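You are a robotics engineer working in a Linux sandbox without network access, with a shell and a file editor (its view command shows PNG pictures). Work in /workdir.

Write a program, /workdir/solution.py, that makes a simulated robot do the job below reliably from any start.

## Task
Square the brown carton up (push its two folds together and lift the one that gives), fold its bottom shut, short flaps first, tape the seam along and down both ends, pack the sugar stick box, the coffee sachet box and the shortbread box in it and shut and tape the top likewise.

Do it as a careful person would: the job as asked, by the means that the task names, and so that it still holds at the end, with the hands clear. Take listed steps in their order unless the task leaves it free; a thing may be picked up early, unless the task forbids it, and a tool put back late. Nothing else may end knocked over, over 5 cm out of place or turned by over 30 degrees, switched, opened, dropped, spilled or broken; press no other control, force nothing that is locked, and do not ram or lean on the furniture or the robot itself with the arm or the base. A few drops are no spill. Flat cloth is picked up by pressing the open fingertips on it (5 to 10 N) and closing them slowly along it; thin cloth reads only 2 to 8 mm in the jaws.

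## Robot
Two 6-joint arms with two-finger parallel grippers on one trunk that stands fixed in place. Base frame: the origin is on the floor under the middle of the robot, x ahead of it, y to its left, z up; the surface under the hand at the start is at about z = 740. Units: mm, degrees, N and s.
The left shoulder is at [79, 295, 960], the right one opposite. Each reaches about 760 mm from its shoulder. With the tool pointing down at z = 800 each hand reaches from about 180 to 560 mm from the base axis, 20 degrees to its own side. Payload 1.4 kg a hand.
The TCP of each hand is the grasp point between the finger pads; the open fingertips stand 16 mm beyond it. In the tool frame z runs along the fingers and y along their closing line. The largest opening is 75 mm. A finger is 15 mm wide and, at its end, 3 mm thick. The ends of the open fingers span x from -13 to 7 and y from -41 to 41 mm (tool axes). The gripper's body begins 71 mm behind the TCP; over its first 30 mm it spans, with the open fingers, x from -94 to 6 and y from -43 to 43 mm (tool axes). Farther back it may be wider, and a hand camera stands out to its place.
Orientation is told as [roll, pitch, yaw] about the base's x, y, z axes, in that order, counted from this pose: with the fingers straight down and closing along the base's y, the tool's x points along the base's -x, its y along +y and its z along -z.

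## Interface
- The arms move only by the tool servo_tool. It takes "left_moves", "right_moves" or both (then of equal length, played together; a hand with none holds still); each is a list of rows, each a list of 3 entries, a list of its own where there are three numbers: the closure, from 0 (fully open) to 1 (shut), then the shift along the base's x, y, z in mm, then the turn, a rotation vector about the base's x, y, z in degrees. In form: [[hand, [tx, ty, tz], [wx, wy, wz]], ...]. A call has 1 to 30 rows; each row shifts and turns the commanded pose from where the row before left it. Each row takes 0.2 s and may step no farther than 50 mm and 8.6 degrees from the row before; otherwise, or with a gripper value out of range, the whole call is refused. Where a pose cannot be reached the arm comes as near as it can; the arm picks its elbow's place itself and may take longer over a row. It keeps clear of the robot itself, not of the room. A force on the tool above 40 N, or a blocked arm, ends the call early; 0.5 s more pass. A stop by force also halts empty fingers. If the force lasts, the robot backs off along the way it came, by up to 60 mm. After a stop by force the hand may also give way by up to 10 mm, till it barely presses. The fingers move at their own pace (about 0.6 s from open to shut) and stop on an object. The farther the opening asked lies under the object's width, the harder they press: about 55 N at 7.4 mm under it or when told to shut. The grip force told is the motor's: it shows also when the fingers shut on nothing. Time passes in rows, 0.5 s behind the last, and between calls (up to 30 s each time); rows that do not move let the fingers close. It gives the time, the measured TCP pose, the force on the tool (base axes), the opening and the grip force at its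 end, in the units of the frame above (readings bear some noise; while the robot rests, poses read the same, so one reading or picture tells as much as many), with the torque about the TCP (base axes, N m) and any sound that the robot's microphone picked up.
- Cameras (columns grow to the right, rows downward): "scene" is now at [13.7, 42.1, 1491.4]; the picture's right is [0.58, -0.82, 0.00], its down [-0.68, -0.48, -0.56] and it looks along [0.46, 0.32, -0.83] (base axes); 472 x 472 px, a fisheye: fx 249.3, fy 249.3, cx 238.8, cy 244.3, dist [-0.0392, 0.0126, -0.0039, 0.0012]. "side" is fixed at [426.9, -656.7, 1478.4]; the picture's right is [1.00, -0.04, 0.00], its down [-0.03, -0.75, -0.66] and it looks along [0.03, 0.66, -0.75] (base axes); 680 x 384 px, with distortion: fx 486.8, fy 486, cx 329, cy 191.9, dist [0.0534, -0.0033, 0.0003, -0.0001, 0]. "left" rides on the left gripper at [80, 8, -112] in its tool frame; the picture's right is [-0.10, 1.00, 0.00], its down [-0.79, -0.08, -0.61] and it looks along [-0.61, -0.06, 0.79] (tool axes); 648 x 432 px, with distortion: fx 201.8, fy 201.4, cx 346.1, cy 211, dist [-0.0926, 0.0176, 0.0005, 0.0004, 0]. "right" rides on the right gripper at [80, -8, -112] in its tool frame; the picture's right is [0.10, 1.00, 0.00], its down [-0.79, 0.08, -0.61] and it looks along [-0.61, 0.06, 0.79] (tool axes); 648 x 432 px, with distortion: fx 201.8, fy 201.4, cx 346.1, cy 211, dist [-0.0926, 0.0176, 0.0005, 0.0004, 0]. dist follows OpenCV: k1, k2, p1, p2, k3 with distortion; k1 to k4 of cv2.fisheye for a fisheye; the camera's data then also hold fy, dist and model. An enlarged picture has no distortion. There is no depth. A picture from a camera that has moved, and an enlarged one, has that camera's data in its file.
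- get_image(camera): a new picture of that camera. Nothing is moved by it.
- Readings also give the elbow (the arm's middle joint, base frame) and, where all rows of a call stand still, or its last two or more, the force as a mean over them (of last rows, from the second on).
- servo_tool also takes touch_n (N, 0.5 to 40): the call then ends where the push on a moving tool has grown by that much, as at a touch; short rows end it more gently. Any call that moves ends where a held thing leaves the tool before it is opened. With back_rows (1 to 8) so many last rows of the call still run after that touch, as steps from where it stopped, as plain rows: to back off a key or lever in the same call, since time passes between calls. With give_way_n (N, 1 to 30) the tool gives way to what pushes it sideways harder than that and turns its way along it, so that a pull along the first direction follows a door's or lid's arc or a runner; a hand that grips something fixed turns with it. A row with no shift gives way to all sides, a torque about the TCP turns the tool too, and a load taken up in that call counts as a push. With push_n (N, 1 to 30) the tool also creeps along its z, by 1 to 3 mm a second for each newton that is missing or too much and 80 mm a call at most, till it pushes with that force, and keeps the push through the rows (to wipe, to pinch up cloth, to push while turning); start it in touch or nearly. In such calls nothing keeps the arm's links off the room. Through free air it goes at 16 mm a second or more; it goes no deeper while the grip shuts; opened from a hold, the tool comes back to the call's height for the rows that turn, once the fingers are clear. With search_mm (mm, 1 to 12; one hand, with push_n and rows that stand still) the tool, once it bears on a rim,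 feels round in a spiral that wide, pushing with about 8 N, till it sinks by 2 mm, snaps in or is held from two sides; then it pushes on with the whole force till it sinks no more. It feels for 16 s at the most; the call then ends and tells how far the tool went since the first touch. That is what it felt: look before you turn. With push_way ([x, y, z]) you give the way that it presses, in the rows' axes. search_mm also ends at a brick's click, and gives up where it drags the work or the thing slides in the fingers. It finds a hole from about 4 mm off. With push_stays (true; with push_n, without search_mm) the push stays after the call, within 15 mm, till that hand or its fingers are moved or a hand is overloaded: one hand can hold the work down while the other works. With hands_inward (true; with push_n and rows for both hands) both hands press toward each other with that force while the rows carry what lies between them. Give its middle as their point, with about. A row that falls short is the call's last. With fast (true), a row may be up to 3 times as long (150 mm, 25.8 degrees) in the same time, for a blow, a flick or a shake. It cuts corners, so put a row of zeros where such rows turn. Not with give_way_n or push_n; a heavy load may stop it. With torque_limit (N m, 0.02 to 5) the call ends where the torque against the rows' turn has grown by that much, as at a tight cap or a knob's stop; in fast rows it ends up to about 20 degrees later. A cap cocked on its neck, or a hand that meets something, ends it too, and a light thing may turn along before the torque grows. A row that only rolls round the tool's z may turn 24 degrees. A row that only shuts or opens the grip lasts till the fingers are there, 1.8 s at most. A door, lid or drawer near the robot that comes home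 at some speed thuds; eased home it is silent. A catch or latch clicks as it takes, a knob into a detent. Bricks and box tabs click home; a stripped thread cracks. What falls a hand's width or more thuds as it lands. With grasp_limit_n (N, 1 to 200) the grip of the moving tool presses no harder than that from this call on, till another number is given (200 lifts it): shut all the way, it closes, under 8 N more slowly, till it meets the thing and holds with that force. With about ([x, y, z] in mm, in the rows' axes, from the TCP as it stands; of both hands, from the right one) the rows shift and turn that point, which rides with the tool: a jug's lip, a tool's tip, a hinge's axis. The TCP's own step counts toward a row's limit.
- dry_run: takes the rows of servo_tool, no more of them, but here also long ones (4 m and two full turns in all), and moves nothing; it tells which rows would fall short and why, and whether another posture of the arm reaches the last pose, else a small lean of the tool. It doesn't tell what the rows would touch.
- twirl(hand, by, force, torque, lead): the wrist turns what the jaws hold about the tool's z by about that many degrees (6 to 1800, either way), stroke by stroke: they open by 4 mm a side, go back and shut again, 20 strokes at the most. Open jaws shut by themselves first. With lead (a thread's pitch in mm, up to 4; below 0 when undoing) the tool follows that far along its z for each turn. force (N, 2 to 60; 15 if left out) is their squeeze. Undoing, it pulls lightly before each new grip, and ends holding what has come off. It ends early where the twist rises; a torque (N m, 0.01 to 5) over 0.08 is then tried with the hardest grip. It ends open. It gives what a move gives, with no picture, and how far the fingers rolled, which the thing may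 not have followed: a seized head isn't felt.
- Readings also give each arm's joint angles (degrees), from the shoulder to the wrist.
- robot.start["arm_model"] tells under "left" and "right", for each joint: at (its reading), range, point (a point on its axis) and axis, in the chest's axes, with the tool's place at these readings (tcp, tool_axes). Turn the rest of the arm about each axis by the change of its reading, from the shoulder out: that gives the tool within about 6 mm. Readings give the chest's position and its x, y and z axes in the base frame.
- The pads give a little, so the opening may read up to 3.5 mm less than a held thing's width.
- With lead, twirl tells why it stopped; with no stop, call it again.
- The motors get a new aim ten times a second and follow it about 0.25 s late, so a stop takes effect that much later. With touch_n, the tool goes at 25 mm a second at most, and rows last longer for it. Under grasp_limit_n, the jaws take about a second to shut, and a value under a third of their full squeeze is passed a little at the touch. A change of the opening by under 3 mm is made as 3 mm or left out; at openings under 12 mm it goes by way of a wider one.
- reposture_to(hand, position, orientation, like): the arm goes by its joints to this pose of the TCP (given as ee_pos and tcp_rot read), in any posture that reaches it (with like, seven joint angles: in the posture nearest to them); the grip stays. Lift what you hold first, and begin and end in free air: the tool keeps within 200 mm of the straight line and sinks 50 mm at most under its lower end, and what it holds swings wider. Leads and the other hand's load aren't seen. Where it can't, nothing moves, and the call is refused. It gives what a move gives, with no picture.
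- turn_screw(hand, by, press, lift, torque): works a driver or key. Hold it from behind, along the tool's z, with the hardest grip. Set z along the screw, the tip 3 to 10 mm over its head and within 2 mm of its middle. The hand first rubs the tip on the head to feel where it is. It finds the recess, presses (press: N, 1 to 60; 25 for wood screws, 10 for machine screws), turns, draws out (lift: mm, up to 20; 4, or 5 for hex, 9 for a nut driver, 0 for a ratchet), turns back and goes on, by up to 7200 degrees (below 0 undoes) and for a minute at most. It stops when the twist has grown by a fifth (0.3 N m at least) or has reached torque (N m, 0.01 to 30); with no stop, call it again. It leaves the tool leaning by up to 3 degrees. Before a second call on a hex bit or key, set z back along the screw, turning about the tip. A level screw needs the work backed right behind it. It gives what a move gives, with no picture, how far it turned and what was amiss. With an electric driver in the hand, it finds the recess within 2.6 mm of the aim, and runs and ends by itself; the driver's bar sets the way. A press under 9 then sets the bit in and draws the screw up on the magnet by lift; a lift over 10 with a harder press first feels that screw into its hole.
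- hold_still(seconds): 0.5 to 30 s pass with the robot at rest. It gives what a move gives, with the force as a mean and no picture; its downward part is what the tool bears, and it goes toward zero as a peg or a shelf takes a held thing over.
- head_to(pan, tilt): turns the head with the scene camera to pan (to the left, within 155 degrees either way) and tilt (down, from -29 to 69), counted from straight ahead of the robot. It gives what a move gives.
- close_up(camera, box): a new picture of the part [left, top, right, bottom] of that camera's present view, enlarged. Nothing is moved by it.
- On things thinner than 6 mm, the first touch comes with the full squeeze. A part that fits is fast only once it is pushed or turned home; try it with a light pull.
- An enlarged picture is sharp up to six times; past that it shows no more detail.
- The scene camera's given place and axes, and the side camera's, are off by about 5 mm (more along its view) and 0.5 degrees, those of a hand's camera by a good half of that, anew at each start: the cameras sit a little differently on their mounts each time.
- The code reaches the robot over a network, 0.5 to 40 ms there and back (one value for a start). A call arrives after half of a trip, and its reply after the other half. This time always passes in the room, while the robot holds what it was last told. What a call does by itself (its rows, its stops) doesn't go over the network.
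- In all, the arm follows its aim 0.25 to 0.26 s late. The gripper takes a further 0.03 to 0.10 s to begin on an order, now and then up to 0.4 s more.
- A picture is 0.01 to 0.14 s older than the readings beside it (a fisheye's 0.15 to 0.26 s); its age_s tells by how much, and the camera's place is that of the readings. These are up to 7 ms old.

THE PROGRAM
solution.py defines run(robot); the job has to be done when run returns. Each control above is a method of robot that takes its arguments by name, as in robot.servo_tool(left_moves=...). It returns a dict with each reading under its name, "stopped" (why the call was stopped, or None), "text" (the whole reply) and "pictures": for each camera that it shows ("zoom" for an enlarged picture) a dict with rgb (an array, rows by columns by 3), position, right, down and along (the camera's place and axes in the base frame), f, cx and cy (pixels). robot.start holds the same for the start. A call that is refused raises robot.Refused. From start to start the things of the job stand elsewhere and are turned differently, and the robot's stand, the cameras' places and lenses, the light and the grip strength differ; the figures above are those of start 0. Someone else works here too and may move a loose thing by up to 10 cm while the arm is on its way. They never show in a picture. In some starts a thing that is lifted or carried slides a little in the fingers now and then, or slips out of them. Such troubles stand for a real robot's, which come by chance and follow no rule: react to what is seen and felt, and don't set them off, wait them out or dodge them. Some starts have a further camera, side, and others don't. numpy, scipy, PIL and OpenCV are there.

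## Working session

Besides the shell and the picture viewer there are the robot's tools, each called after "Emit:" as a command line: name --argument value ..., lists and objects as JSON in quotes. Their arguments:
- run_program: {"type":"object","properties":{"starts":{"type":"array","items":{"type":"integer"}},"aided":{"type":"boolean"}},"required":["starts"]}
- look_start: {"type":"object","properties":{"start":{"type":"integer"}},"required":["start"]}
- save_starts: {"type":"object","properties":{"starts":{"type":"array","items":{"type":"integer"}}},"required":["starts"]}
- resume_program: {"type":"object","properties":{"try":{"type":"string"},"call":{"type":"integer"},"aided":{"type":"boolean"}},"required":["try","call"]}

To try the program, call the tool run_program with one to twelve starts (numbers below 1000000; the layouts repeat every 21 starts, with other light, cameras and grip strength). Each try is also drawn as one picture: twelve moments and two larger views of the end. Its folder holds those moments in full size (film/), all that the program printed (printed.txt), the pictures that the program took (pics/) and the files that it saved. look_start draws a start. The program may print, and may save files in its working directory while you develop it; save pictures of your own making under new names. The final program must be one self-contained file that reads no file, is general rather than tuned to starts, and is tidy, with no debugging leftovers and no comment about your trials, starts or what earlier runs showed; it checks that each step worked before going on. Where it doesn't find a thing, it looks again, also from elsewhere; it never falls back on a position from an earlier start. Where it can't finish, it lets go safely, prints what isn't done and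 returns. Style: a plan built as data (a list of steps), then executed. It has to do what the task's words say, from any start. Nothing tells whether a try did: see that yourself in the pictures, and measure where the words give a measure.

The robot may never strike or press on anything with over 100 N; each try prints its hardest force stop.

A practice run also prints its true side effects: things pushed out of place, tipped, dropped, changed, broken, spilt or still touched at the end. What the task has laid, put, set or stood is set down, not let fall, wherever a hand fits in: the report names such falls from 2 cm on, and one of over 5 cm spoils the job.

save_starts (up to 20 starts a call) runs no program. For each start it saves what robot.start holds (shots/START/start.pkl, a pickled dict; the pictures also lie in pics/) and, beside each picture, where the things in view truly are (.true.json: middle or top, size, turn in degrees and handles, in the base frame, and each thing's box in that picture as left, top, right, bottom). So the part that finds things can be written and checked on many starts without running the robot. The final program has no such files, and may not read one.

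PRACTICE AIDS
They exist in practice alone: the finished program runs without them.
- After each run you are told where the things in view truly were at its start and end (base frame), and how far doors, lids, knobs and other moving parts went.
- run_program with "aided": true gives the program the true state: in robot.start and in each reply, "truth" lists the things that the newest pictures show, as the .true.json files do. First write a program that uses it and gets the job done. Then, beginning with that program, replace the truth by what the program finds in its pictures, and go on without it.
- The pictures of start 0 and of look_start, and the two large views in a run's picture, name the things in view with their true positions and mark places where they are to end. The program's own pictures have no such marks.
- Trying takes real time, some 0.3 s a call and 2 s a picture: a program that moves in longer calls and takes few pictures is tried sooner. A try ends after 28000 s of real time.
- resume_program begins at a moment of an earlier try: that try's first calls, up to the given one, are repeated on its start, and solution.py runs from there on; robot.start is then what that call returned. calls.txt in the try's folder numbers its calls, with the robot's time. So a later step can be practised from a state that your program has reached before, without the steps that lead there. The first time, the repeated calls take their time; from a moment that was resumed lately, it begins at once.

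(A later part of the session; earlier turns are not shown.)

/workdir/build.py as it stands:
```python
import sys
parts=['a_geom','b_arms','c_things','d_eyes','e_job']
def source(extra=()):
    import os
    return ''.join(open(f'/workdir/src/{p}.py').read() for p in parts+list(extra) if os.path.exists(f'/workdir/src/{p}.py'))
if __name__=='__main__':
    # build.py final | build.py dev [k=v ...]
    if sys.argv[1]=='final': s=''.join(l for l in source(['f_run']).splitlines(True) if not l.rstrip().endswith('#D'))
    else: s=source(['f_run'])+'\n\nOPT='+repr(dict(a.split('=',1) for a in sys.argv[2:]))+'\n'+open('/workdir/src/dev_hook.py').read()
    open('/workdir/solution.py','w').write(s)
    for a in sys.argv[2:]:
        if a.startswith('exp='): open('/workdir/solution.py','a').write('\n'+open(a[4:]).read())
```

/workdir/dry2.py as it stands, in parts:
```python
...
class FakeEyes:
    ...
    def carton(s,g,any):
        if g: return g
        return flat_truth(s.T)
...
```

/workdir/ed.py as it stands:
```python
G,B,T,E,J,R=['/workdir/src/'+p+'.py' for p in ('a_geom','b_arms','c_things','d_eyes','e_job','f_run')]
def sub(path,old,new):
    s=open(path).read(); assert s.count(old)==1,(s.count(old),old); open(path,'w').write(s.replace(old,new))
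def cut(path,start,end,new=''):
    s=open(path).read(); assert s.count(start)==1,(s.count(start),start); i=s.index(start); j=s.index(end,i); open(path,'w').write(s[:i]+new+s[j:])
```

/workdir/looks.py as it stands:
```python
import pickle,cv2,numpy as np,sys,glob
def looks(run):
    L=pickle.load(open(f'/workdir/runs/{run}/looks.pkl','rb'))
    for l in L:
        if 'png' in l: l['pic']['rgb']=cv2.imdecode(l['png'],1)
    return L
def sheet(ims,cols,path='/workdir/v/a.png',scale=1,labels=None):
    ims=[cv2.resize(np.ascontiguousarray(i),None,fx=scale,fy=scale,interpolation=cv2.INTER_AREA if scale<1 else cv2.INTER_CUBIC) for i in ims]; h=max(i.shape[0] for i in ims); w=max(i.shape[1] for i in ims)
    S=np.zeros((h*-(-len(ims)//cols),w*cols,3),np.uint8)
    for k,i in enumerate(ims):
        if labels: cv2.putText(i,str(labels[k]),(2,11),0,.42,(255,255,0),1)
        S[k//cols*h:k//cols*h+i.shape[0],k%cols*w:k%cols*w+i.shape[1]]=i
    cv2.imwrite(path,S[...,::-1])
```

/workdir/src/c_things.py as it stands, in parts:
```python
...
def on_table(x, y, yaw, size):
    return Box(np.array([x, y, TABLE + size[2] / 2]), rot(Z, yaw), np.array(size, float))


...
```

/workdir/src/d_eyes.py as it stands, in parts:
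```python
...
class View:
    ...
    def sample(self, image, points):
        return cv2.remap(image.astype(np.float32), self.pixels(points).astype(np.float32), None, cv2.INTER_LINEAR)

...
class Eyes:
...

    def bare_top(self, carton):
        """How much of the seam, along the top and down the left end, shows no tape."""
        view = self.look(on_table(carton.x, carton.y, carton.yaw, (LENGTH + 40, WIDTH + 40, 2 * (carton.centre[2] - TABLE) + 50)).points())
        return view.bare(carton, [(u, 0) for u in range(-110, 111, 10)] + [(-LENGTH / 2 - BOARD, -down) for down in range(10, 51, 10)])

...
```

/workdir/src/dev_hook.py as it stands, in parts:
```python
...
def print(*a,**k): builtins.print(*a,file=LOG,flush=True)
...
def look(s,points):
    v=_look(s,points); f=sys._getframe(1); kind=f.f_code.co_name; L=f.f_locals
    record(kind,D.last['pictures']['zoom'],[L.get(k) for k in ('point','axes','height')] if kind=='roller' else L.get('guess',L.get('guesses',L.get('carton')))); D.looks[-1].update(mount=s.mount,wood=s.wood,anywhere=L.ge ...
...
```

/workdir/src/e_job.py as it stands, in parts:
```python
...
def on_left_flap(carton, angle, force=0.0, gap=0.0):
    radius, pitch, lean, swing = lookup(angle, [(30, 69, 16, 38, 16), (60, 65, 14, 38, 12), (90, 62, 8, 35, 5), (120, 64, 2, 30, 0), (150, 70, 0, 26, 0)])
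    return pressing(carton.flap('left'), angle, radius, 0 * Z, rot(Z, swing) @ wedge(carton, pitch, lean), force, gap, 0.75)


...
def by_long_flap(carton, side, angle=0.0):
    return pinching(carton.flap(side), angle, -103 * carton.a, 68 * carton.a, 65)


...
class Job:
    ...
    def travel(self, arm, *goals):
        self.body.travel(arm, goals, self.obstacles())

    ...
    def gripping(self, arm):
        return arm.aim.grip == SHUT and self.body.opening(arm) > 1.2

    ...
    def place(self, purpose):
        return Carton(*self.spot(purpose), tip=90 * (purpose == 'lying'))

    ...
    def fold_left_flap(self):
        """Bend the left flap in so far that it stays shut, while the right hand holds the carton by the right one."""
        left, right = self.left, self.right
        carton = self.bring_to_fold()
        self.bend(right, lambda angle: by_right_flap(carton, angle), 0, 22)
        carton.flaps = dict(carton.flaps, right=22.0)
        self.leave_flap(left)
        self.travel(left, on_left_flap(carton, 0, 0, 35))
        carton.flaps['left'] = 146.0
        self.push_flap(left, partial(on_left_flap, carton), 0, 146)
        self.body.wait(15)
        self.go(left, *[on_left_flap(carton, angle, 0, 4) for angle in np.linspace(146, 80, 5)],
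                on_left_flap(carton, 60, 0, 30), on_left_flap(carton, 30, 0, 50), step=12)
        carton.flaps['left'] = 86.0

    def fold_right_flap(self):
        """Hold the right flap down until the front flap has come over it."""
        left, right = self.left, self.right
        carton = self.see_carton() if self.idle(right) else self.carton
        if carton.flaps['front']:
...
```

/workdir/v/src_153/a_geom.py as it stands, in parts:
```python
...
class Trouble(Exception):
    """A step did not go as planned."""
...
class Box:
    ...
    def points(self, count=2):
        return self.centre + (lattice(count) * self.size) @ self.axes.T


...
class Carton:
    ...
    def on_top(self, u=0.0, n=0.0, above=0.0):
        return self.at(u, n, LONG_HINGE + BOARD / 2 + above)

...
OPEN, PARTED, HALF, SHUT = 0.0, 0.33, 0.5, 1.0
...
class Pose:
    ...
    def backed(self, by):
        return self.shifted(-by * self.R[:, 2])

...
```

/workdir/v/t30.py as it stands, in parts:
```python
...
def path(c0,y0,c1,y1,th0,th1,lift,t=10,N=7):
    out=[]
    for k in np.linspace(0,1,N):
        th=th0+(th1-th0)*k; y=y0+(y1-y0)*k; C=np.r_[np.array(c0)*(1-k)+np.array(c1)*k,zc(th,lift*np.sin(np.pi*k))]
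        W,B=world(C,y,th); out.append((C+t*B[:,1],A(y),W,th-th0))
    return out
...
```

```bash
cd /workdir && cut -c1-200 runs/159_start61/log.txt
```

```text
resumed 145_start61 346
     356 carry_gun [ 456. -424.  769.] yaw -175.0 tilt 0 fresh True
         362 [ 457. -426.  769.] yaw -177.0 tilt 0 fresh True [ 584. -399.  770.] [-1. -3.  1.] 22.0
         364 [ 495. -420.  917.] yaw -178.0 tilt 69 fresh True [ 538. -400. 1047.] [ 3. -0. -2.] 22.0
         366 [ 582. -409.  905.] yaw 9.0 tilt 110 fresh True [ 529. -401. 1035.] [ -5.  -2. -14.] 21.7
         369 [ 504. -422.  777.] yaw 5.0 tilt 176 fresh True [ 358. -419.  787.] [18. -6. 18.] 21.7
         371 [ 495. -415.  767.] yaw 5.0 tilt 176 fresh True [ 338. -414.  847.] [-2. -2. -2.] 59.8
     372 turn_gun_over [ 495. -415.  767.] yaw 5.0 tilt 176 fresh True
   see 376 gun face -1 [(0, 298, 0.24), (180, 899, 0.63), (90, 595, 0.52)] 
   see 377 gun face -1 [(0, 2801, 0.32), (180, 7784, 0.77), (90, 4402, 0.53)] 
   see 378 gun face -1 [(0, 2787, 0.32), (180, 7744, 0.77), (90, 4366, 0.53)] 
     384 carry_gun [ 410. -443.  767.] yaw -123.0 tilt 176 fresh True
   see 387 gun face -1 [(0, 422, 0.24), (180, 1286, 0.73), (90, 727, 0.5)] 
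   see 388 gun face -1 [(0, 2657, 0.27), (180, 8542, 0.83), (90, 4739, 0.56)] 
   see 389 gun face -1 [(0, 2723, 0.28), (180, 8668, 0.83), (90, 4774, 0.55)] 
     395 carry_gun [ 416. -394.  767.] yaw -174.0 tilt 176 fresh True
   see 398 gun face -1 [(0, 429, 0.29), (180, 1128, 0.63), (90, 497, 0.41)] 
   see 399 gun face -1 [(0, 3003, 0.32), (180, 8588, 0.76), (90, 3475, 0.45)] 
   see 400 gun face -1 [(0, 3017, 0.32), (180, 8578, 0.76), (90, 3486, 0.45)] 
         402 [ 416. -394.  767.] yaw -173.0 tilt 176 fresh True [ 544. -394.  771.] [-3. -2.  2.] 22.3
         404 [ 459. -391.  918.] yaw -170.0 tilt 115 fresh True [ 499. -400. 1050.] [ 1. -1.  1.] 22.0
         406 [ 550. -371.  916.] yaw 11.0 tilt 72 fresh True [ 492. -400. 1040.] [-6. -1. -9.] 21.7
         409 [ 456. -403.  782.] yaw 7.0 tilt 7 fresh True [ 309. -442.  777.] [  4. -13.   8.] 21.7
         411 [ 453. -411.  769.] yaw 6.0 tilt 0 fresh True [ 300. -429.  849.] [-5. -0. -0.] 59.8
     412 turn_gun_over [ 453. -411.  769.] yaw 6.0 tilt 0 fresh True
     425 carry_gun [ 456. -425.  769.] yaw 56.0 tilt 0 fresh True
   back [ 456. -425.  769.] yaw 56.0 tilt 0 fresh True
     439 carry_gun [ 452. -422.  769.] yaw -175.0 tilt 0 fresh True
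         445 [ 451. -423.  769.] yaw -177.0 tilt 0 fresh True [ 576. -396.  769.] [-5. -1.  0.] 22.0
         447 [ 483. -417.  924.] yaw -178.0 tilt 66 fresh True [ 531. -397. 1050.] [-0.  0.  1.] 22.0
         449 [ 570. -407.  906.] yaw 9.0 tilt 108 fresh True [ 524. -398. 1036.] [ -7.  -0. -13.] 21.7
         452 [ 492. -420.  775.] yaw 4.0 tilt 177 fresh True [ 350. -415.  786.] [13. -5. 17.] 21.7
         454 [ 486. -416.  767.] yaw 4.0 tilt 176 fresh True [ 331. -409.  848.] [-6.  1. -1.] 59.8
     455 turn_gun_over [ 486. -416.  767.] yaw 4.0 tilt 176 fresh True
   see 459 gun face -1 [(0, 297, 0.24), (180, 900, 0.62), (90, 591, 0.49)] 
   see 460 gun face -1 [(0, 2737, 0.32), (180, 7678, 0.77), (90, 4388, 0.54)] 
   see 461 gun face -1 [(0, 2803, 0.32), (180, 7814, 0.77), (90, 4448, 0.53)] 
     467 carry_gun [ 408. -444.  767.] yaw -123.0 tilt 176 fresh True
   see 470 gun face -1 [(0, 424, 0.24), (180, 1278, 0.73), (90, 733, 0.5)] 
   see 471 gun face -1 [(0, 2733, 0.27), (180, 8671, 0.83), (90, 4802, 0.55)] 
   see 472 gun face -1 [(0, 2621, 0.25), (180, 8678, 0.83), (90, 4800, 0.56)] 
     478 carry_gun [ 417. -392.  767.] yaw -175.0 tilt 176 fresh True
   see 481 gun face -1 [(0, 427, 0.29), (180, 1134, 0.63), (90, 488, 0.4)] 
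   see 482 gun face -1 [(0, 3020, 0.32), (180, 8655, 0.75), (90, 3548, 0.46)] 
   see 483 gun face -1 [(0, 3055, 0.32), (180, 8669, 0.75), (90, 3554, 0.46)] 
         485 [ 418. -391.  767.] yaw -173.0 tilt 176 fresh True [ 545. -391.  771.] [-4.  1.  2.] 22.0
         487 [ 462. -391.  919.] yaw -171.0 tilt 114 fresh True [ 500. -399. 1050.] [ 1. -1.  1.] 22.0
         489 [ 552. -372.  917.] yaw 10.0 tilt 71 fresh True [ 493. -401. 1040.] [-6. -2. -9.] 21.7
         492 [ 462. -411.  782.] yaw 6.0 tilt 9 fresh True [ 318. -447.  786.] [ 12. -22.  17.] 21.7
         494 [ 458. -415.  769.] yaw 4.0 tilt 0 fresh True [ 301. -427.  850.] [-5. -2.  1.] 59.8
     495 turn_gun_over [ 458. -415.  769.] yaw 4.0 tilt 0 fresh True
     508 carry_gun [ 461. -425.  769.] yaw 54.0 tilt 0 fresh True
   back [ 461. -425.  769.] yaw 54.0 tilt 0 fresh True
```

```bash
cd /workdir && cat v/fl2.py; cat v/fl4.py; cat dry3.py | head -70
```

```text
import sys,glob,pickle,numpy as np,cv2
sys.path.insert(0,'/workdir')
import build,types
M=types.ModuleType('M'); sys.modules['M']=M; exec(build.source(),M.__dict__)
from looks import looks
def unplain(x):
    if isinstance(x,tuple) and len(x)==3 and x[0]=='__': 
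        cls=getattr(M,x[1]); return cls(**{k:v for k,v in x[2].items() if k in cls.__dataclass_fields__})
    return x
out=[]
for f in sorted(glob.glob('runs/1[2-5]*/looks.pkl')):
    d=f.split('/')[1]
    try: L=pickle.load(open(f,'rb'))
    except Exception: continue
    for l in L:
        if l['kind']!='carton' or 'fold the' not in l['step'] or not l.get('result'): continue
        c=unplain(l['result']); end='top' if c.floored else 'bottom'
        if c.tip: continue
        l['pic']['rgb']=cv2.imdecode(l['png'],1)
        v=M.View(l['pic'],l['mount'],l['wood'],())
        r=[]
        for s in (-1,1):
            g=np.array([[c.on_top(s*u,n,-4) for n in range(0,51,5)] for u in range(50,101,5)])
            seen=v.sample(v.shows('card','wood')&~v.dark(),g)>.5
            r+= [float(np.median(v.sample(v.light,g))-l['wood'][2]),seen.mean()]
        tr=[l['truth'].get(f'{k} {end} flap',{}).get('now',np.nan) for k in ('left','right')]
        out.append((d,l['n'],l['step'],end,c.flaps['left'],c.flaps['right'],*tr,*r))
pickle.dump(out,open('v/fl2.pkl','wb'))
import collections
G=collections.defaultdict(list)
for o in out:
    G[(o[2],o[4]>60,o[5]>60)].append(o[6:])
for k,v in G.items():
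    v=np.array(v,float); print(k,len(v)); print('   ',np.round(np.nanpercentile(v,[0,5,50,95,100],axis=0).T,2).tolist())
import pickle,numpy as np
A=pickle.load(open('/workdir/v/fl3.pkl','rb')); U=np.arange(-115,116,5); N=np.arange(-70,71,5)
t=np.array([a[3] for a in A]); Lg=np.array([a[4] for a in A]); C=np.array([a[5] for a in A])
m=np.ix_(np.arange(len(A)),(U>=-100)&(U<=-50),(N>=0)&(N<=50)); x=np.median(np.where(C[m]>.5,Lg[m],-1).reshape(len(A),-1),1)
print('down, darkest',[(A[i][0],A[i][1],A[i][2],t[i],round(float(x[i]),2)) for i in np.argsort(np.where(t>75,x,9))[:10]])
print('up, brightest',[(A[i][0],A[i][1],A[i][2],t[i],round(float(x[i]),2)) for i in np.argsort(-np.where(t<30,x,-9))[:14]])
"""compact per-step worst values: dry3.py START dx dy dyaw"""
import dry2
from dry2 import *
M.print=lambda *a,**k:None
def run(S,first=3):
    job,r=newjob(S); out={}
    for i,st in enumerate(M.PLAN):
        if i in(1,2): continue
        try: st.action(job)
        except Trouble as e: print(S,st.name,'TROUBLE',e); return
        W={}
        for w,x,hit in LOG:
            for k,v in x.items():
                if k!='err' and v[0]<{'m':4,'gap':20,'body':5,'gun':15,'handle':20,'sheet':18,'card':8,'lying':10}[k] and v<W.get(k,((999,),))[0]: W[k]=(v,w.split('<')[-1])
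        LOG.clear()
        if W: print(' ',i,st.name[:22],*[f'{k}{v}@{w}'.replace("'",'').replace(' ','') for k,(v,w) in W.items()])
if __name__=='__main__':
    for a in [a for a in sys.argv if '=' in a]: sys.argv.remove(a); k,v=a.split('='); M.PLACES[k][1]=eval(v); print(a,end=' ')
    for S in sys.argv[1:]: print('==',S); run(int(S))
```

```bash
cd /workdir && cat > v/ed16.py <<'E'
import sys; sys.path.insert(0,'/workdir')
from ed import *
sub(E,"    def bare_top(self, carton):",'''    def shows_folded(self, carton):
        """Whether the left flap lies shut: if it does not, the shaded inside shows in its place."""
        view = self.look(on_table(carton.x, carton.y, 0, (480, 480, 180)).points())
        grid = np.array([[carton.on_top(u, n, -4) for n in range(0, 51, 5)] for u in range(-100, -49, 5)])
        print('   folded', np.percentile(view.sample(view.light - self.wood[2], grid), (25, 50, 75)).round(2).tolist(), view.sample(view.hidden, grid).mean().round(2))  #D
        return view.sample((view.light < self.wood[2] - .42) & ~view.hidden, grid).mean() < .5

    def bare_top(self, carton):''')
sub(J,'''on_left_flap(carton, 60, 0, 30), on_left_flap(carton, 30, 0, 50), step=12)
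        carton.flaps['left'] = 86.0
''','''on_left_flap(carton, 60, 0, 30), on_left_flap(carton, 30, 0, 50), step=12)
        carton.flaps['left'] = 86.0
        self.travel(left, by_long_flap(carton, 'front').backed(75).gripping(OPEN))
        if not self.eyes.shows_folded(carton):
            carton.flaps['left'] = 0.0
            raise Trouble('the flap does not stay down')
''')
E
python3 v/ed16.py; python3 build.py dev; cp -r src v/src_160; cat sm.sh; grep -n "def look\|shows_inside\|class .*Eyes\|def bare" dry2.py | head
```

```text
#!/bin/bash
# sm.sh PREFIX : only the unusual lines of the logs
for d in $(ls -d runs/${1}*); do echo "== $d"; grep -E "FAILED|!!|  stop|moved|NOT SEEN|Error|line |Not done|packed and|tape the|tint|  hand |calibrate \[" $d/log.txt | grep -v "^Could\|(448,-95) yaw -45 l86 r86 f90 b90 -> (4[67].,-[78].)" | cut -c1-150 | sed 's/  */ /g;s/\. / /g;s/\.\]/]/g;s/\[ /[/g;s/; the commanded.*//;s/l90 r90 f90 b90/shut/g' | awk '/tint/{m=99;for(i=2;i<=NF;i++){g=$i;gsub(/[^0-9-]/,"",g);if(g+0<m)m=g+0}; printf " tintmin %d\n",m;next}/ hand (left|right)/{m=0;split($0,p,"[");n=split(p[3],q," ");for(i=1;i<=n;i++)if(q[i]+0>m)m=q[i]+0; print " hand",$2,$3,$4,"max",m;next}/tape the (top|bottom):.*rr/{n=gsub(/r/,"r",$0); print $1,$2,$3,$6,$7,$9,n"r",gsub(/snap/,"")"snap";next}{print}' | awk '/^ (hand|tintmin|see [0-9]* calibrate)/{printf "%s;",$0;next}{print}'; done
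25:class FakeEyes:
34:    def bare_top(s,c): return 0
35:    def bare_end(s,c,a): return 0
36:    def shows_inside(s,c,n): return n not in JOB[0].goods
```

Emit:
run_program --starts '[76,78,79,81,82,83]' --aided true

```text
start 76: the program ran to its end; ended at 1178 s after 578 calls; force stops 0; side effects: none; picture: runs/160_start76/film.png
truly, at the start (base frame, mm): brown carton middle [395.0, -65.0, 742.0], turned -90.0 degrees; sugar stick box middle [281.0, 173.0, 758.0], turned -131.0 degrees; brown carton inside top [350.0, -65.0, 828.0], turned -90.0 degrees; coffee sachet box middle [392.0, 293.0, 760.0], turned -173.0 degrees; shortbread box middle [590.0, 183.0, 757.0], turned -11.0 degrees; brown carton front bottom flap middle [301.0, -65.0, 742.0], turned to 0.0 degrees (shut 90.0, open 0.0); brown carton left bottom flap middle [305.0, -30.0, 749.0], turned to 0.0 degrees (shut 90.0, open 0.0); brown carton back bottom flap middle [301.0, -235.0, 752.0], turned to 0.0 degrees (shut 90.0, open 0.0); brown carton left wall middle [395.0, -30.0, 749.0], turned to 2.0 degrees (shut 90.0, open 0.0); brown carton back wall middle [395.0, -235.0, 752.0], turned to 178.0 degrees (shut 90.0, open 0.0); brown carton right bottom flap middle [305.0, -270.0, 745.0], turned to -0.0 degrees (shut 90.0, open 0.0); brown carton right wall middle [395.0, -270.0, 745.0], turned to 2.0 degrees (shut 90.0, open 0.0); brown carton front top flap middle [489.0, -65.0, 742.0], turned to 0.0 degrees (shut 90.0, open 0.0); brown carton left top flap middle [485.0, -30.0, 749.0], turned to 0.0 degrees (shut 90.0, open 0.0); brown carton back top flap middle [489.0, -235.0, 752.0], turned to 0.0 degrees (shut 90.0, open 0.0); brown carton right top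 flap middle [485.0, -270.0, 745.0], turned to -0.0 degrees (shut 90.0, open 0.0)
truly, at the end (base frame, mm): brown carton middle [493.0, -9.0, 792.0], turned -34.0 degrees; sugar stick box middle [508.0, -77.0, 765.0], turned 146.0 degrees; brown carton inside top [445.0, -80.0, 748.0], turned -34.0 degrees; coffee sachet box middle [464.0, -139.0, 767.0], turned 148.0 degrees; shortbread box middle [471.0, -141.0, 804.0], turned -32.0 degrees; red tape gun middle [453.0, -511.0, 769.0], turned 11.0 degrees; brown carton back wall middle [400.0, -155.0, 792.0], turned to 91.7 degrees (shut 90.0, open 0.0); brown carton back top flap middle [425.0, -119.0, 843.0], turned to 90.1 degrees (shut 90.0, open 0.0)
truly, parts that move: brown carton front bottom flap turns from 90 (shut) to 0 (open) degrees: 0 at the start, -0.5 to 90.3 on the way, 90 at the end; brown carton left bottom flap turns from 90 (shut) to 0 (open) degrees: 0 at the start, 0 to 145 on the way, 89.7 at the end; brown carton back bottom flap turns from 90 (shut) to 0 (open) degrees: 0 at the start, -2.9 to 90.3 on the way, 90 at the end; brown carton left wall turns from 90 (shut) to 0 (open) degrees: 2 at the start, 2 to 135 on the way, 88.3 at the end; brown carton back wall turns from 90 (shut) to 0 (open) degrees: 178 at the start, 45 to 178 on the way, 91.7 at the end; brown carton right bottom flap turns from 90 (shut) to 0 (open) degrees: -0 at the start, -0 to 91.8 on the way, 89.7 at the end; brown carton right wall turns from 90 (shut) to 0 (open) degrees: 2 at the start, 2 to 135 on the way, 88.3 at the end; brown carton front top flap turns from 90 (shut) to 0 (open) degrees: 0 at the start, -3.1 to 90.3 on the way, 90.2 at the end
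0 troubles | The carton is packed and taped. | stops 0

start 78: the program ran to its end; ended at 1255 s after 625 calls; force stops 0; side effects: none; picture: runs/160_start78/film.png
truly, at the start (base frame, mm): brown carton middle [445.0, -126.0, 742.0], turned -67.0 degrees; sugar stick box middle [386.0, 101.0, 758.0], turned -63.0 degrees; brown carton inside top [404.0, -143.0, 828.0], turned -67.0 degrees; coffee sachet box middle [429.0, 273.0, 760.0], turned 167.0 degrees; shortbread box middle [604.0, 224.0, 757.0], turned 104.0 degrees; brown carton left bottom flap middle [349.0, -129.0, 749.0], turned to 0.0 degrees (shut 90.0, open 0.0); brown carton front bottom flap middle [359.0, -163.0, 742.0], turned to 0.0 degrees (shut 90.0, open 0.0); brown carton left wall middle [431.0, -93.0, 749.0], turned to 2.0 degrees (shut 90.0, open 0.0); brown carton left top flap middle [514.0, -58.0, 749.0], turned to 0.0 degrees (shut 90.0, open 0.0); brown carton front top flap middle [532.0, -89.0, 742.0], turned to 0.0 degrees (shut 90.0, open 0.0); brown carton back bottom flap middle [426.0, -319.0, 752.0], turned to 0.0 degrees (shut 90.0, open 0.0); brown carton back wall middle [512.0, -282.0, 752.0], turned to 178.0 degrees (shut 90.0, open 0.0); brown carton right bottom flap middle [443.0, -350.0, 745.0], turned to -0.0 degrees (shut 90.0, open 0.0); brown carton right wall middle [526.0, -314.0, 745.0], turned to 2.0 degrees (shut 90.0, open 0.0)
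truly, at the end (base frame, mm): brown carton middle [492.0, -10.0, 792.0], turned -34.0 degrees; sugar stick box middle [507.0, -79.0, 765.0], turned -34.0 degrees; brown carton inside top [443.0, -81.0, 748.0], turned -34.0 degrees; coffee sachet box middle [459.0, -138.0, 767.0], turned 146.0 degrees; shortbread box middle [464.0, -138.0, 804.0], turned 146.0 degrees; red tape gun middle [614.0, -589.0, 769.0], turned -1.0 degrees; brown carton back wall middle [396.0, -155.0, 792.0], turned to 91.0 degrees (shut 90.0, open 0.0)
truly, parts that move: brown carton left bottom flap turns from 90 (shut) to 0 (open) degrees: 0 at the start, 0 to 142 on the way, 89.7 at the end; brown carton front bottom flap turns from 90 (shut) to 0 (open) degrees: 0 at the start, -0.8 to 90.3 on the way, 90 at the end; brown carton left wall turns from 90 (shut) to 0 (open) degrees: 2 at the start, 2 to 135 on the way, 89 at the end; brown carton left top flap turns from 90 (shut) to 0 (open) degrees: 0 at the start, 0 to 143 on the way, 90 at the end; brown carton front top flap turns from 90 (shut) to 0 (open) degrees: 0 at the start, -2.5 to 90.3 on the way, 90.2 at the end; brown carton back bottom flap turns from 90 (shut) to 0 (open) degrees: 0 at the start, -2.7 to 90.3 on the way, 90 at the end; brown carton back wall turns from 90 (shut) to 0 (open) degrees: 178 at the start, 45 to 178 on the way, 91 at the end; brown carton right bottom flap turns from 90 (shut) to 0 (open) degrees: -0 at the start, -0 to 93.1 on the way, 89.7 at the end
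0 troubles | The carton is packed and taped. | stops 0

start 79: the program ran to its end; ended at 1293 s after 640 calls; force stops 0; side effects: none; picture: runs/160_start79/film.png
truly, at the start (base frame, mm): brown carton middle [457.0, -147.0, 742.0], turned -82.0 degrees; sugar stick box middle [340.0, 111.0, 758.0], turned -135.0 degrees; brown carton inside top [413.0, -153.0, 828.0], turned -82.0 degrees; coffee sachet box middle [509.0, 90.0, 760.0], turned -84.0 degrees; shortbread box middle [620.0, 212.0, 757.0], turned 19.0 degrees; brown carton front bottom flap middle [364.0, -160.0, 742.0], turned to 0.0 degrees (shut 90.0, open 0.0); brown carton left bottom flap middle [363.0, -125.0, 749.0], turned to 0.0 degrees (shut 90.0, open 0.0); brown carton left wall middle [452.0, -112.0, 749.0], turned to 2.0 degrees (shut 90.0, open 0.0); brown carton back bottom flap middle [388.0, -329.0, 752.0], turned to 0.0 degrees (shut 90.0, open 0.0); brown carton back wall middle [481.0, -315.0, 752.0], turned to 178.0 degrees (shut 90.0, open 0.0); brown carton left top flap middle [541.0, -100.0, 749.0], turned to 0.0 degrees (shut 90.0, open 0.0); brown carton front top flap middle [550.0, -134.0, 742.0], turned to 0.0 degrees (shut 90.0, open 0.0); brown carton back top flap middle [574.0, -302.0, 752.0], turned to 0.0 degrees (shut 90.0, open 0.0); leaflet middle [756.0, -85.0, 873.0], turned -87.0 degrees
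truly, at the end (base frame, mm): brown carton middle [490.0, -14.0, 792.0], turned -35.0 degrees; sugar stick box middle [500.0, -78.0, 765.0], turned 144.0 degrees; brown carton inside top [440.0, -85.0, 748.0], turned -35.0 degrees; coffee sachet box middle [460.0, -143.0, 767.0], turned -35.0 degrees; shortbread box middle [460.0, -141.0, 804.0], turned -35.0 degrees; red tape gun middle [457.0, -605.0, 769.0], turned 6.0 degrees; brown carton back wall middle [393.0, -158.0, 792.0], turned to 91.6 degrees (shut 90.0, open 0.0)
truly, parts that move: brown carton front bottom flap turns from 90 (shut) to 0 (open) degrees: 0 at the start, 0 to 90.3 on the way, 90 at the end; brown carton left bottom flap turns from 90 (shut) to 0 (open) degrees: 0 at the start, 0 to 142.6 on the way, 89.7 at the end; brown carton left wall turns from 90 (shut) to 0 (open) degrees: 2 at the start, 2 to 135 on the way, 88.4 at the end; brown carton back bottom flap turns from 90 (shut) to 0 (open) degrees: 0 at the start, -3.4 to 90.3 on the way, 90 at the end; brown carton back wall turns from 90 (shut) to 0 (open) degrees: 178 at the start, 45 to 178 on the way, 91.6 at the end; brown carton left top flap turns from 90 (shut) to 0 (open) degrees: 0 at the start, 0 to 143.7 on the way, 90 at the end; brown carton front top flap turns from 90 (shut) to 0 (open) degrees: 0 at the start, -3.5 to 90.3 on the way, 90.2 at the end; brown carton back top flap turns from 90 (shut) to 0 (open) degrees: 0 at the start, -1.6 to 90.3 on the way, 90.1 at the end
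0 troubles | The carton is packed and taped. | stops 0

start 81: the program ran to its end; ended at 1227 s after 610 calls; force stops 0; side effects: none; picture: runs/160_start81/film.png
truly, at the start (base frame, mm): brown carton middle [371.0, -83.0, 742.0], turned -90.0 degrees; sugar stick box middle [338.0, 159.0, 758.0], turned -99.0 degrees; brown carton inside top [326.0, -83.0, 828.0], turned -90.0 degrees; coffee sachet box middle [447.0, 170.0, 760.0], turned -47.0 degrees; shortbread box middle [595.0, 95.0, 757.0], turned -176.0 degrees; brown carton left bottom flap middle [281.0, -48.0, 749.0], turned to 0.0 degrees (shut 90.0, open 0.0); brown carton left wall middle [371.0, -47.0, 749.0], turned to 2.0 degrees (shut 90.0, open 0.0); brown carton front bottom flap middle [277.0, -83.0, 742.0], turned to 0.0 degrees (shut 90.0, open 0.0); brown carton left top flap middle [461.0, -47.0, 749.0], turned to 0.0 degrees (shut 90.0, open 0.0); brown carton back bottom flap middle [278.0, -253.0, 752.0], turned to 0.0 degrees (shut 90.0, open 0.0); brown carton back wall middle [372.0, -252.0, 752.0], turned to 178.0 degrees (shut 90.0, open 0.0); brown carton front top flap middle [465.0, -82.0, 742.0], turned to 0.0 degrees (shut 90.0, open 0.0); brown carton right bottom flap middle [282.0, -288.0, 745.0], turned to -0.0 degrees (shut 90.0, open 0.0); brown carton right wall middle [372.0, -288.0, 745.0], turned to 2.0 degrees (shut 90.0, open 0.0); brown carton back top flap middle [465.0, -252.0, 752.0], turned to 0.0 degrees (shut 90.0, open 0.0); brown carton right top flap middle [462.0, -287.0, 745.0], turned to -0.0 degrees (shut 90.0, open 0.0)
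truly, at the end (base frame, mm): brown carton middle [488.0, -10.0, 792.0], turned -36.0 degrees; sugar stick box middle [505.0, -81.0, 765.0], turned -36.0 degrees; brown carton inside top [437.0, -80.0, 748.0], turned -36.0 degrees; coffee sachet box middle [464.0, -147.0, 767.0], turned -36.0 degrees; shortbread box middle [462.0, -139.0, 804.0], turned 144.0 degrees; red tape gun middle [618.0, -523.0, 769.0], turned 5.0 degrees; brown carton back wall middle [390.0, -154.0, 792.0], turned to 92.1 degrees (shut 90.0, open 0.0); brown carton back top flap middle [416.0, -119.0, 843.0], turned to 90.1 degrees (shut 90.0, open 0.0)
truly, parts that move: brown carton left bottom flap turns from 90 (shut) to 0 (open) degrees: 0 at the start, 0 to 143.5 on the way, 89.7 at the end; brown carton left wall turns from 90 (shut) to 0 (open) degrees: 2 at the start, 2 to 135 on the way, 87.9 at the end; brown carton front bottom flap turns from 90 (shut) to 0 (open) degrees: 0 at the start, -0.7 to 90.3 on the way, 90 at the end; brown carton left top flap turns from 90 (shut) to 0 (open) degrees: 0 at the start, 0 to 146.1 on the way, 89.9 at the end; brown carton back bottom flap turns from 90 (shut) to 0 (open) degrees: 0 at the start, -2.8 to 90.3 on the way, 90 at the end; brown carton back wall turns from 90 (shut) to 0 (open) degrees: 178 at the start, 45 to 178 on the way, 92.1 at the end; brown carton front top flap turns from 90 (shut) to 0 (open) degrees: 0 at the start, -3.3 to 90.3 on the way, 90.2 at the end; brown carton right bottom flap turns from 90 (shut) to 0 (open) degrees: -0 at the start, -0.6 to 97.6 on the way, 89.7 at the end
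0 troubles | The carton is packed and taped. | stops 0

start 82: the program ran to its end; ended at 1273 s after 633 calls; force stops 0; side effects: none; picture: runs/160_start82/film.png
truly, at the start (base frame, mm): brown carton middle [459.0, -134.0, 742.0], turned -69.0 degrees; sugar stick box middle [308.0, 67.0, 758.0], turned 102.0 degrees; brown carton inside top [418.0, -150.0, 828.0], turned -69.0 degrees; coffee sachet box middle [484.0, 119.0, 760.0], turned -74.0 degrees; shortbread box middle [437.0, 260.0, 757.0], turned -154.0 degrees; brown carton left bottom flap middle [363.0, -133.0, 749.0], turned to 0.0 degrees (shut 90.0, open 0.0); brown carton front bottom flap middle [372.0, -167.0, 742.0], turned to 0.0 degrees (shut 90.0, open 0.0); brown carton left wall middle [447.0, -101.0, 749.0], turned to 2.0 degrees (shut 90.0, open 0.0); brown carton back bottom flap middle [433.0, -326.0, 752.0], turned to 0.0 degrees (shut 90.0, open 0.0); brown carton back wall middle [520.0, -292.0, 752.0], turned to 178.0 degrees (shut 90.0, open 0.0); brown carton left top flap middle [531.0, -69.0, 749.0], turned to 0.0 degrees (shut 90.0, open 0.0); brown carton front top flap middle [547.0, -100.0, 742.0], turned to 0.0 degrees (shut 90.0, open 0.0); brown carton back top flap middle [608.0, -259.0, 752.0], turned to 0.0 degrees (shut 90.0, open 0.0); red tape gun middle [474.0, -510.0, 769.0], turned 14.0 degrees
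truly, at the end (base frame, mm): brown carton middle [487.0, -14.0, 792.0], turned -35.0 degrees; sugar stick box middle [503.0, -84.0, 765.0], turned 145.0 degrees; brown carton inside top [438.0, -85.0, 748.0], turned -35.0 degrees; coffee sachet box middle [461.0, -148.0, 767.0], turned -36.0 degrees; shortbread box middle [463.0, -143.0, 804.0], turned 145.0 degrees; red tape gun middle [480.0, -510.0, 769.0], turned 15.0 degrees; brown carton back wall middle [390.0, -158.0, 792.0], turned to 91.2 degrees (shut 90.0, open 0.0); brown carton back top flap middle [415.0, -123.0, 843.0], turned to 90.2 degrees (shut 90.0, open 0.0)
truly, parts that move: brown carton left bottom flap turns from 90 (shut) to 0 (open) degrees: 0 at the start, 0 to 142.1 on the way, 89.7 at the end; brown carton front bottom flap turns from 90 (shut) to 0 (open) degrees: 0 at the start, -0.8 to 90.3 on the way, 90 at the end; brown carton left wall turns from 90 (shut) to 0 (open) degrees: 2 at the start, 2 to 135 on the way, 88.8 at the end; brown carton back bottom flap turns from 90 (shut) to 0 (open) degrees: 0 at the start, -2.9 to 90.3 on the way, 90 at the end; brown carton back wall turns from 90 (shut) to 0 (open) degrees: 178 at the start, 45 to 178 on the way, 91.2 at the end; brown carton left top flap turns from 90 (shut) to 0 (open) degrees: 0 at the start, 0 to 146.2 on the way, 90 at the end; brown carton front top flap turns from 90 (shut) to 0 (open) degrees: 0 at the start, -2.7 to 90.3 on the way, 90.3 at the end; brown carton back top flap turns from 90 (shut) to 0 (open) degrees: 0 at the start, -1.2 to 90.3 on the way, 90.2 at the end
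0 troubles | The carton is packed and taped. | stops 0

start 83: the program ran to its end; ended at 1291 s after 627 calls; force stops 0; side effects: none; picture: runs/160_start83/film.png
truly, at the start (base frame, mm): brown carton middle [491.0, -117.0, 742.0], turned -60.0 degrees; sugar stick box middle [393.0, 172.0, 758.0], turned 87.0 degrees; brown carton inside top [453.0, -139.0, 828.0], turned -60.0 degrees; coffee sachet box middle [537.0, 129.0, 760.0], turned -106.0 degrees; shortbread box middle [675.0, 168.0, 757.0], turned 174.0 degrees; brown carton left bottom flap middle [396.0, -132.0, 749.0], turned to 0.0 degrees (shut 90.0, open 0.0); brown carton front bottom flap middle [410.0, -164.0, 742.0], turned to 0.0 degrees (shut 90.0, open 0.0); brown carton left wall middle [473.0, -86.0, 749.0], turned to 2.0 degrees (shut 90.0, open 0.0); brown carton back bottom flap middle [496.0, -311.0, 752.0], turned to 0.0 degrees (shut 90.0, open 0.0); brown carton left top flap middle [551.0, -41.0, 749.0], turned to 0.0 degrees (shut 90.0, open 0.0); brown carton front top flap middle [572.0, -69.0, 742.0], turned to 0.0 degrees (shut 90.0, open 0.0); brown carton back wall middle [577.0, -263.0, 752.0], turned to 178.0 degrees (shut 90.0, open 0.0); brown carton back top flap middle [658.0, -216.0, 752.0], turned to 0.0 degrees (shut 90.0, open 0.0)
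truly, at the end (base frame, mm): brown carton middle [491.0, -8.0, 792.0], turned -34.0 degrees; sugar stick box middle [506.0, -77.0, 765.0], turned 146.0 degrees; brown carton inside top [442.0, -80.0, 748.0], turned -34.0 degrees; coffee sachet box middle [471.0, -143.0, 767.0], turned -33.0 degrees; shortbread box middle [470.0, -136.0, 804.0], turned 147.0 degrees; red tape gun middle [534.0, -657.0, 769.0], turned -12.0 degrees; brown carton back wall middle [397.0, -154.0, 792.0], turned to 91.8 degrees (shut 90.0, open 0.0)
truly, parts that move: brown carton left bottom flap turns from 90 (shut) to 0 (open) degrees: 0 at the start, 0 to 143 on the way, 89.7 at the end; brown carton front bottom flap turns from 90 (shut) to 0 (open) degrees: 0 at the start, -0.8 to 90.3 on the way, 90 at the end; brown carton left wall turns from 90 (shut) to 0 (open) degrees: 2 at the start, 2 to 135 on the way, 88.2 at the end; brown carton back bottom flap turns from 90 (shut) to 0 (open) degrees: 0 at the start, -2.9 to 90.3 on the way, 90 at the end; brown carton left top flap turns from 90 (shut) to 0 (open) degrees: 0 at the start, 0 to 142.3 on the way, 90 at the end; brown carton front top flap turns from 90 (shut) to 0 (open) degrees: 0 at the start, -2.8 to 90.3 on the way, 90.2 at the end; brown carton back wall turns from 90 (shut) to 0 (open) degrees: 178 at the start, 45 to 178 on the way, 91.8 at the end; brown carton back top flap turns from 90 (shut) to 0 (open) degrees: 0 at the start, -1.3 to 90.3 on the way, 90.1 at the end
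0 troubles | The carton is packed and taped. | stops 0
```

```bash
cd /workdir && ./sm.sh 160; grep -h "folded" runs/160*/log.txt; grep -H "face" runs/160*/log.txt | cut -c1-170
```

```text
== runs/160_start76
 see 9 calibrate [0.6 -0.8 5.4] [0.15, 0.3, 0.01]; hand left 12 0.94 max 19; hand right 12 0.87 max 14;14 #303 t=596 bottom: (440,-90) -35 21r 1snap
 tintmin 14; tintmin 15;28 #552 t=1124 top: (446,-82) -34 21r 2snap
 tintmin 13; tintmin 14;The carton is packed and taped.
== runs/160_start78
 see 9 calibrate [0.6 2.1 -3.1] [-0.2, 0.04, -0.19]; hand left 12 0.93 max 12; hand right 12 0.94 max 8;14 #347 t=671 bottom: (436,-88) -35 19r 1snap
 tintmin 15; tintmin 15;28 #599 t=1199 top: (444,-82) -35 22r 4snap
 tintmin 12; tintmin 14;The carton is packed and taped.
== runs/160_start79
 see 9 calibrate [1 -0.7 5.1] [0.2, 0.5, 0.19]; hand left 12 0.9 max 21; hand right 12 0.92 max 10;14 #357 t=695 bottom: (438,-91) -37 20r 1snap
 tintmin 14; tintmin 16; see 404 goods NOT SEEN
 see 408 goods sug moved [83.4 10.7]
28 #614 t=1239 top: (442,-86) -36 19r 2snap
 tintmin 12; tintmin 13;The carton is packed and taped.
== runs/160_start81
 see 9 calibrate [1.8 -3.3 15.7] [0.59, 0.39, -0.08]; hand left 12 0.94 max 7; hand right 12 0.92 max 10;14 #336 t=653 bottom: (444,-85) -34 20r 1snap
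 tintmin 13; tintmin 17;28 #584 t=1174 top: (439,-82) -36 21r 2snap
 tintmin 12; tintmin 16;The carton is packed and taped.
== runs/160_start82
 see 9 calibrate [-2.4 -3 -0.6] [0.25, -0.15, 0.24]; hand left 12 0.89 max 15; hand right 12 0.89 max 8;14 #360 t=690 bottom: (438,-91) -34 19r 1snap
 tintmin 14; tintmin 16;28 #607 t=1218 top: (438,-86) -35 21r 2snap
 tintmin 11; tintmin 14;The carton is packed and taped.
== runs/160_start83
 see 9 calibrate [-1.1 -1.8 4.6] [0.28, 0.08, 0.45]; hand left 12 0.88 max 8; hand right 12 0.94 max 8;14 #352 t=691 bottom: (446,-90) -34 18r 1snap
 tintmin 14; tintmin 17; see 399 goods sug [1.9 10.6 0.9] sug moved [-13.5 -53 ]
28 #601 t=1235 top: (444,-81) -34 21r 2snap
 tintmin 12; tintmin 15;The carton is packed and taped.
   folded [-0.22, -0.2, -0.19] 0.02
   folded [-0.21, -0.2, -0.19] 0.0
   folded [-0.18, -0.17, -0.16] 0.06
   folded [-0.2, -0.19, -0.17] 0.05
   folded [-0.18, -0.17, -0.16] 0.04
   folded [-0.2, -0.19, -0.18] 0.02
   folded [-0.22, -0.2, -0.19] 0.0
   folded [-0.23, -0.21, -0.19] 0.0
   folded [-0.2, -0.18, -0.18] 0.12
   folded [-0.21, -0.2, -0.18] 0.0
   folded [-0.18, -0.16, -0.15] 0.04
   folded [-0.18, -0.17, -0.15] 0.0
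```

```bash
cd /workdir && cat v/end.py; grep "tape the" runs/160_start78/log.txt | cut -c1-200; grep -h heard runs/160_start78/track.txt | tail -14 | sed 's/sug.*| l/| l/' | cut -c1-190; python3 v/end.py 160
```

```text
"""end.py PREFIX: per try, the pictures of both tape checks (top + left end by the head, right end by the hand) and the end"""
import sys,glob,cv2,numpy as np
rows=[]; H=190
for d in sorted(sum([glob.glob(f'/workdir/runs/{p}*') for p in sys.argv[1:]],[])):
    fs=sorted(glob.glob(d+'/pics/*.png'),key=lambda f:int(f.split('/')[-1].split('_')[0])); R=[i for i,f in enumerate(fs) if f.endswith('right.png') and 'zoom' in fs[i-1] and i+1<len(fs) and 'right' not in fs[i+1] and i>40]
    ims=[]
    for i in ([R[0],R[-1]] if R else []):
        ims+=[cv2.imread(fs[i-1]),cv2.imread(fs[i])[40:300,340:]]
    film=cv2.imread(d+'/film.png'); ims.append(film[film.shape[0]-400:,120:520])
    r=np.hstack([cv2.resize(im,(int(im.shape[1]*H/im.shape[0]),H),interpolation=cv2.INTER_AREA) for im in ims]); cv2.putText(r,d.split('/')[-1],(3,14),0,.5,(0,255,255),1); rows.append(r)
W=max(r.shape[1] for r in rows); rows=[np.pad(r,((0,0),(0,W-r.shape[1]),(0,0))) for r in rows]
cv2.imwrite('/workdir/v/a.png',np.vstack(rows))
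14 #347 t=671 tape the bottom: (436,-88) yaw -35 l90 r90 f90 b90  rrrrrrrrrrrrrrrrrrr snap
28 #599 t=1199 tape the top: (444,-82) yaw -35 l90 r90 f90 b90  rr snapr snaprrrrrrrrrrrrrrrrrr snapr snap
572 servo draw<tape_seam | (444,-82) yaw -35 l90 r90 f90 b90 | red[643,-211,920]147 | l[369,-31,857]50 r[645,-205,975]22 heard: rip
573 servo draw<tape_seam | (444,-82) yaw -35 l90 r90 f90 b90 | red[641,-211,905]146 | l[369,-31,857]50 r[642,-206,960]22 heard: snap, rip
574 servo draw<tape_seam | (444,-82) yaw -35 l90 r90 f90 b90 | red[641,-212,913]147 | l[369,-31,857]50 r[643,-207,968]22 heard: snap, rip
575 servo draw<tape_seam | (444,-82) yaw -35 l90 r90 f90 b90 | red[640,-214,940]148 | l[369,-31,857]50 r[642,-208,996]22 heard: rip, rip
576 servo tape_seam | (444,-82) yaw -35 l90 r90 f90 b90 | red[612,-196,972]151 | l[369,-31,857]50 r[623,-195,1026]22 heard: rip
582 servo draw<tape_seam | (444,-82) yaw -35 l90 r90 f90 b90 | red[524,-137,1006]-40 | l[369,-31,857]50 r[499,-116,1047]22 heard: rip
583 servo draw<tape_seam | (444,-82) yaw -35 l90 r90 f90 b90 | red[485,-112,1007]-40 | l[369,-31,857]50 r[459,-90,1046]22 heard: rip, rip
586 servo draw<tape_seam | (444,-82) yaw -35 l90 r90 f90 b90 | red[391,-50,1003]-38 | l[450,9,854]0 r[358,-25,1034]22 heard: rip, rip, rip, rip
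588 servo draw<tape_seam | (444,-82) yaw -35 l90 r90 f90 b90 | red[304,8,990]-38 | l[450,9,854]0 r[265,37,1012]22 heard: rip, rip, rip
589 servo draw<tape_seam | (444,-82) yaw -35 l90 r90 f90 b90 | red[287,21,986]-38 | l[450,9,854]0 r[247,51,1006]22 heard: rip
594 servo draw<tape_seam | (444,-82) yaw -35 l90 r90 f90 b90 | red[255,37,954]-35 | l[450,9,854]0 r[216,64,971]22 heard: rip
595 servo draw<tape_seam | (444,-82) yaw -35 l90 r90 f90 b90 | red[259,40,936]-34 | l[450,9,854]0 r[218,66,953]22 heard: rip
596 servo draw<tape_seam | (444,-82) yaw -35 l90 r90 f90 b90 | red[258,38,915]-33 | l[450,9,854]0 r[218,64,931]22 heard: rip, snap, rip
597 servo tape_seam | (444,-82) yaw -35 l90 r90 f90 b90 | red[292,15,933]-34 | l[450,9,854]0 r[258,36,965]22 heard: snap
```

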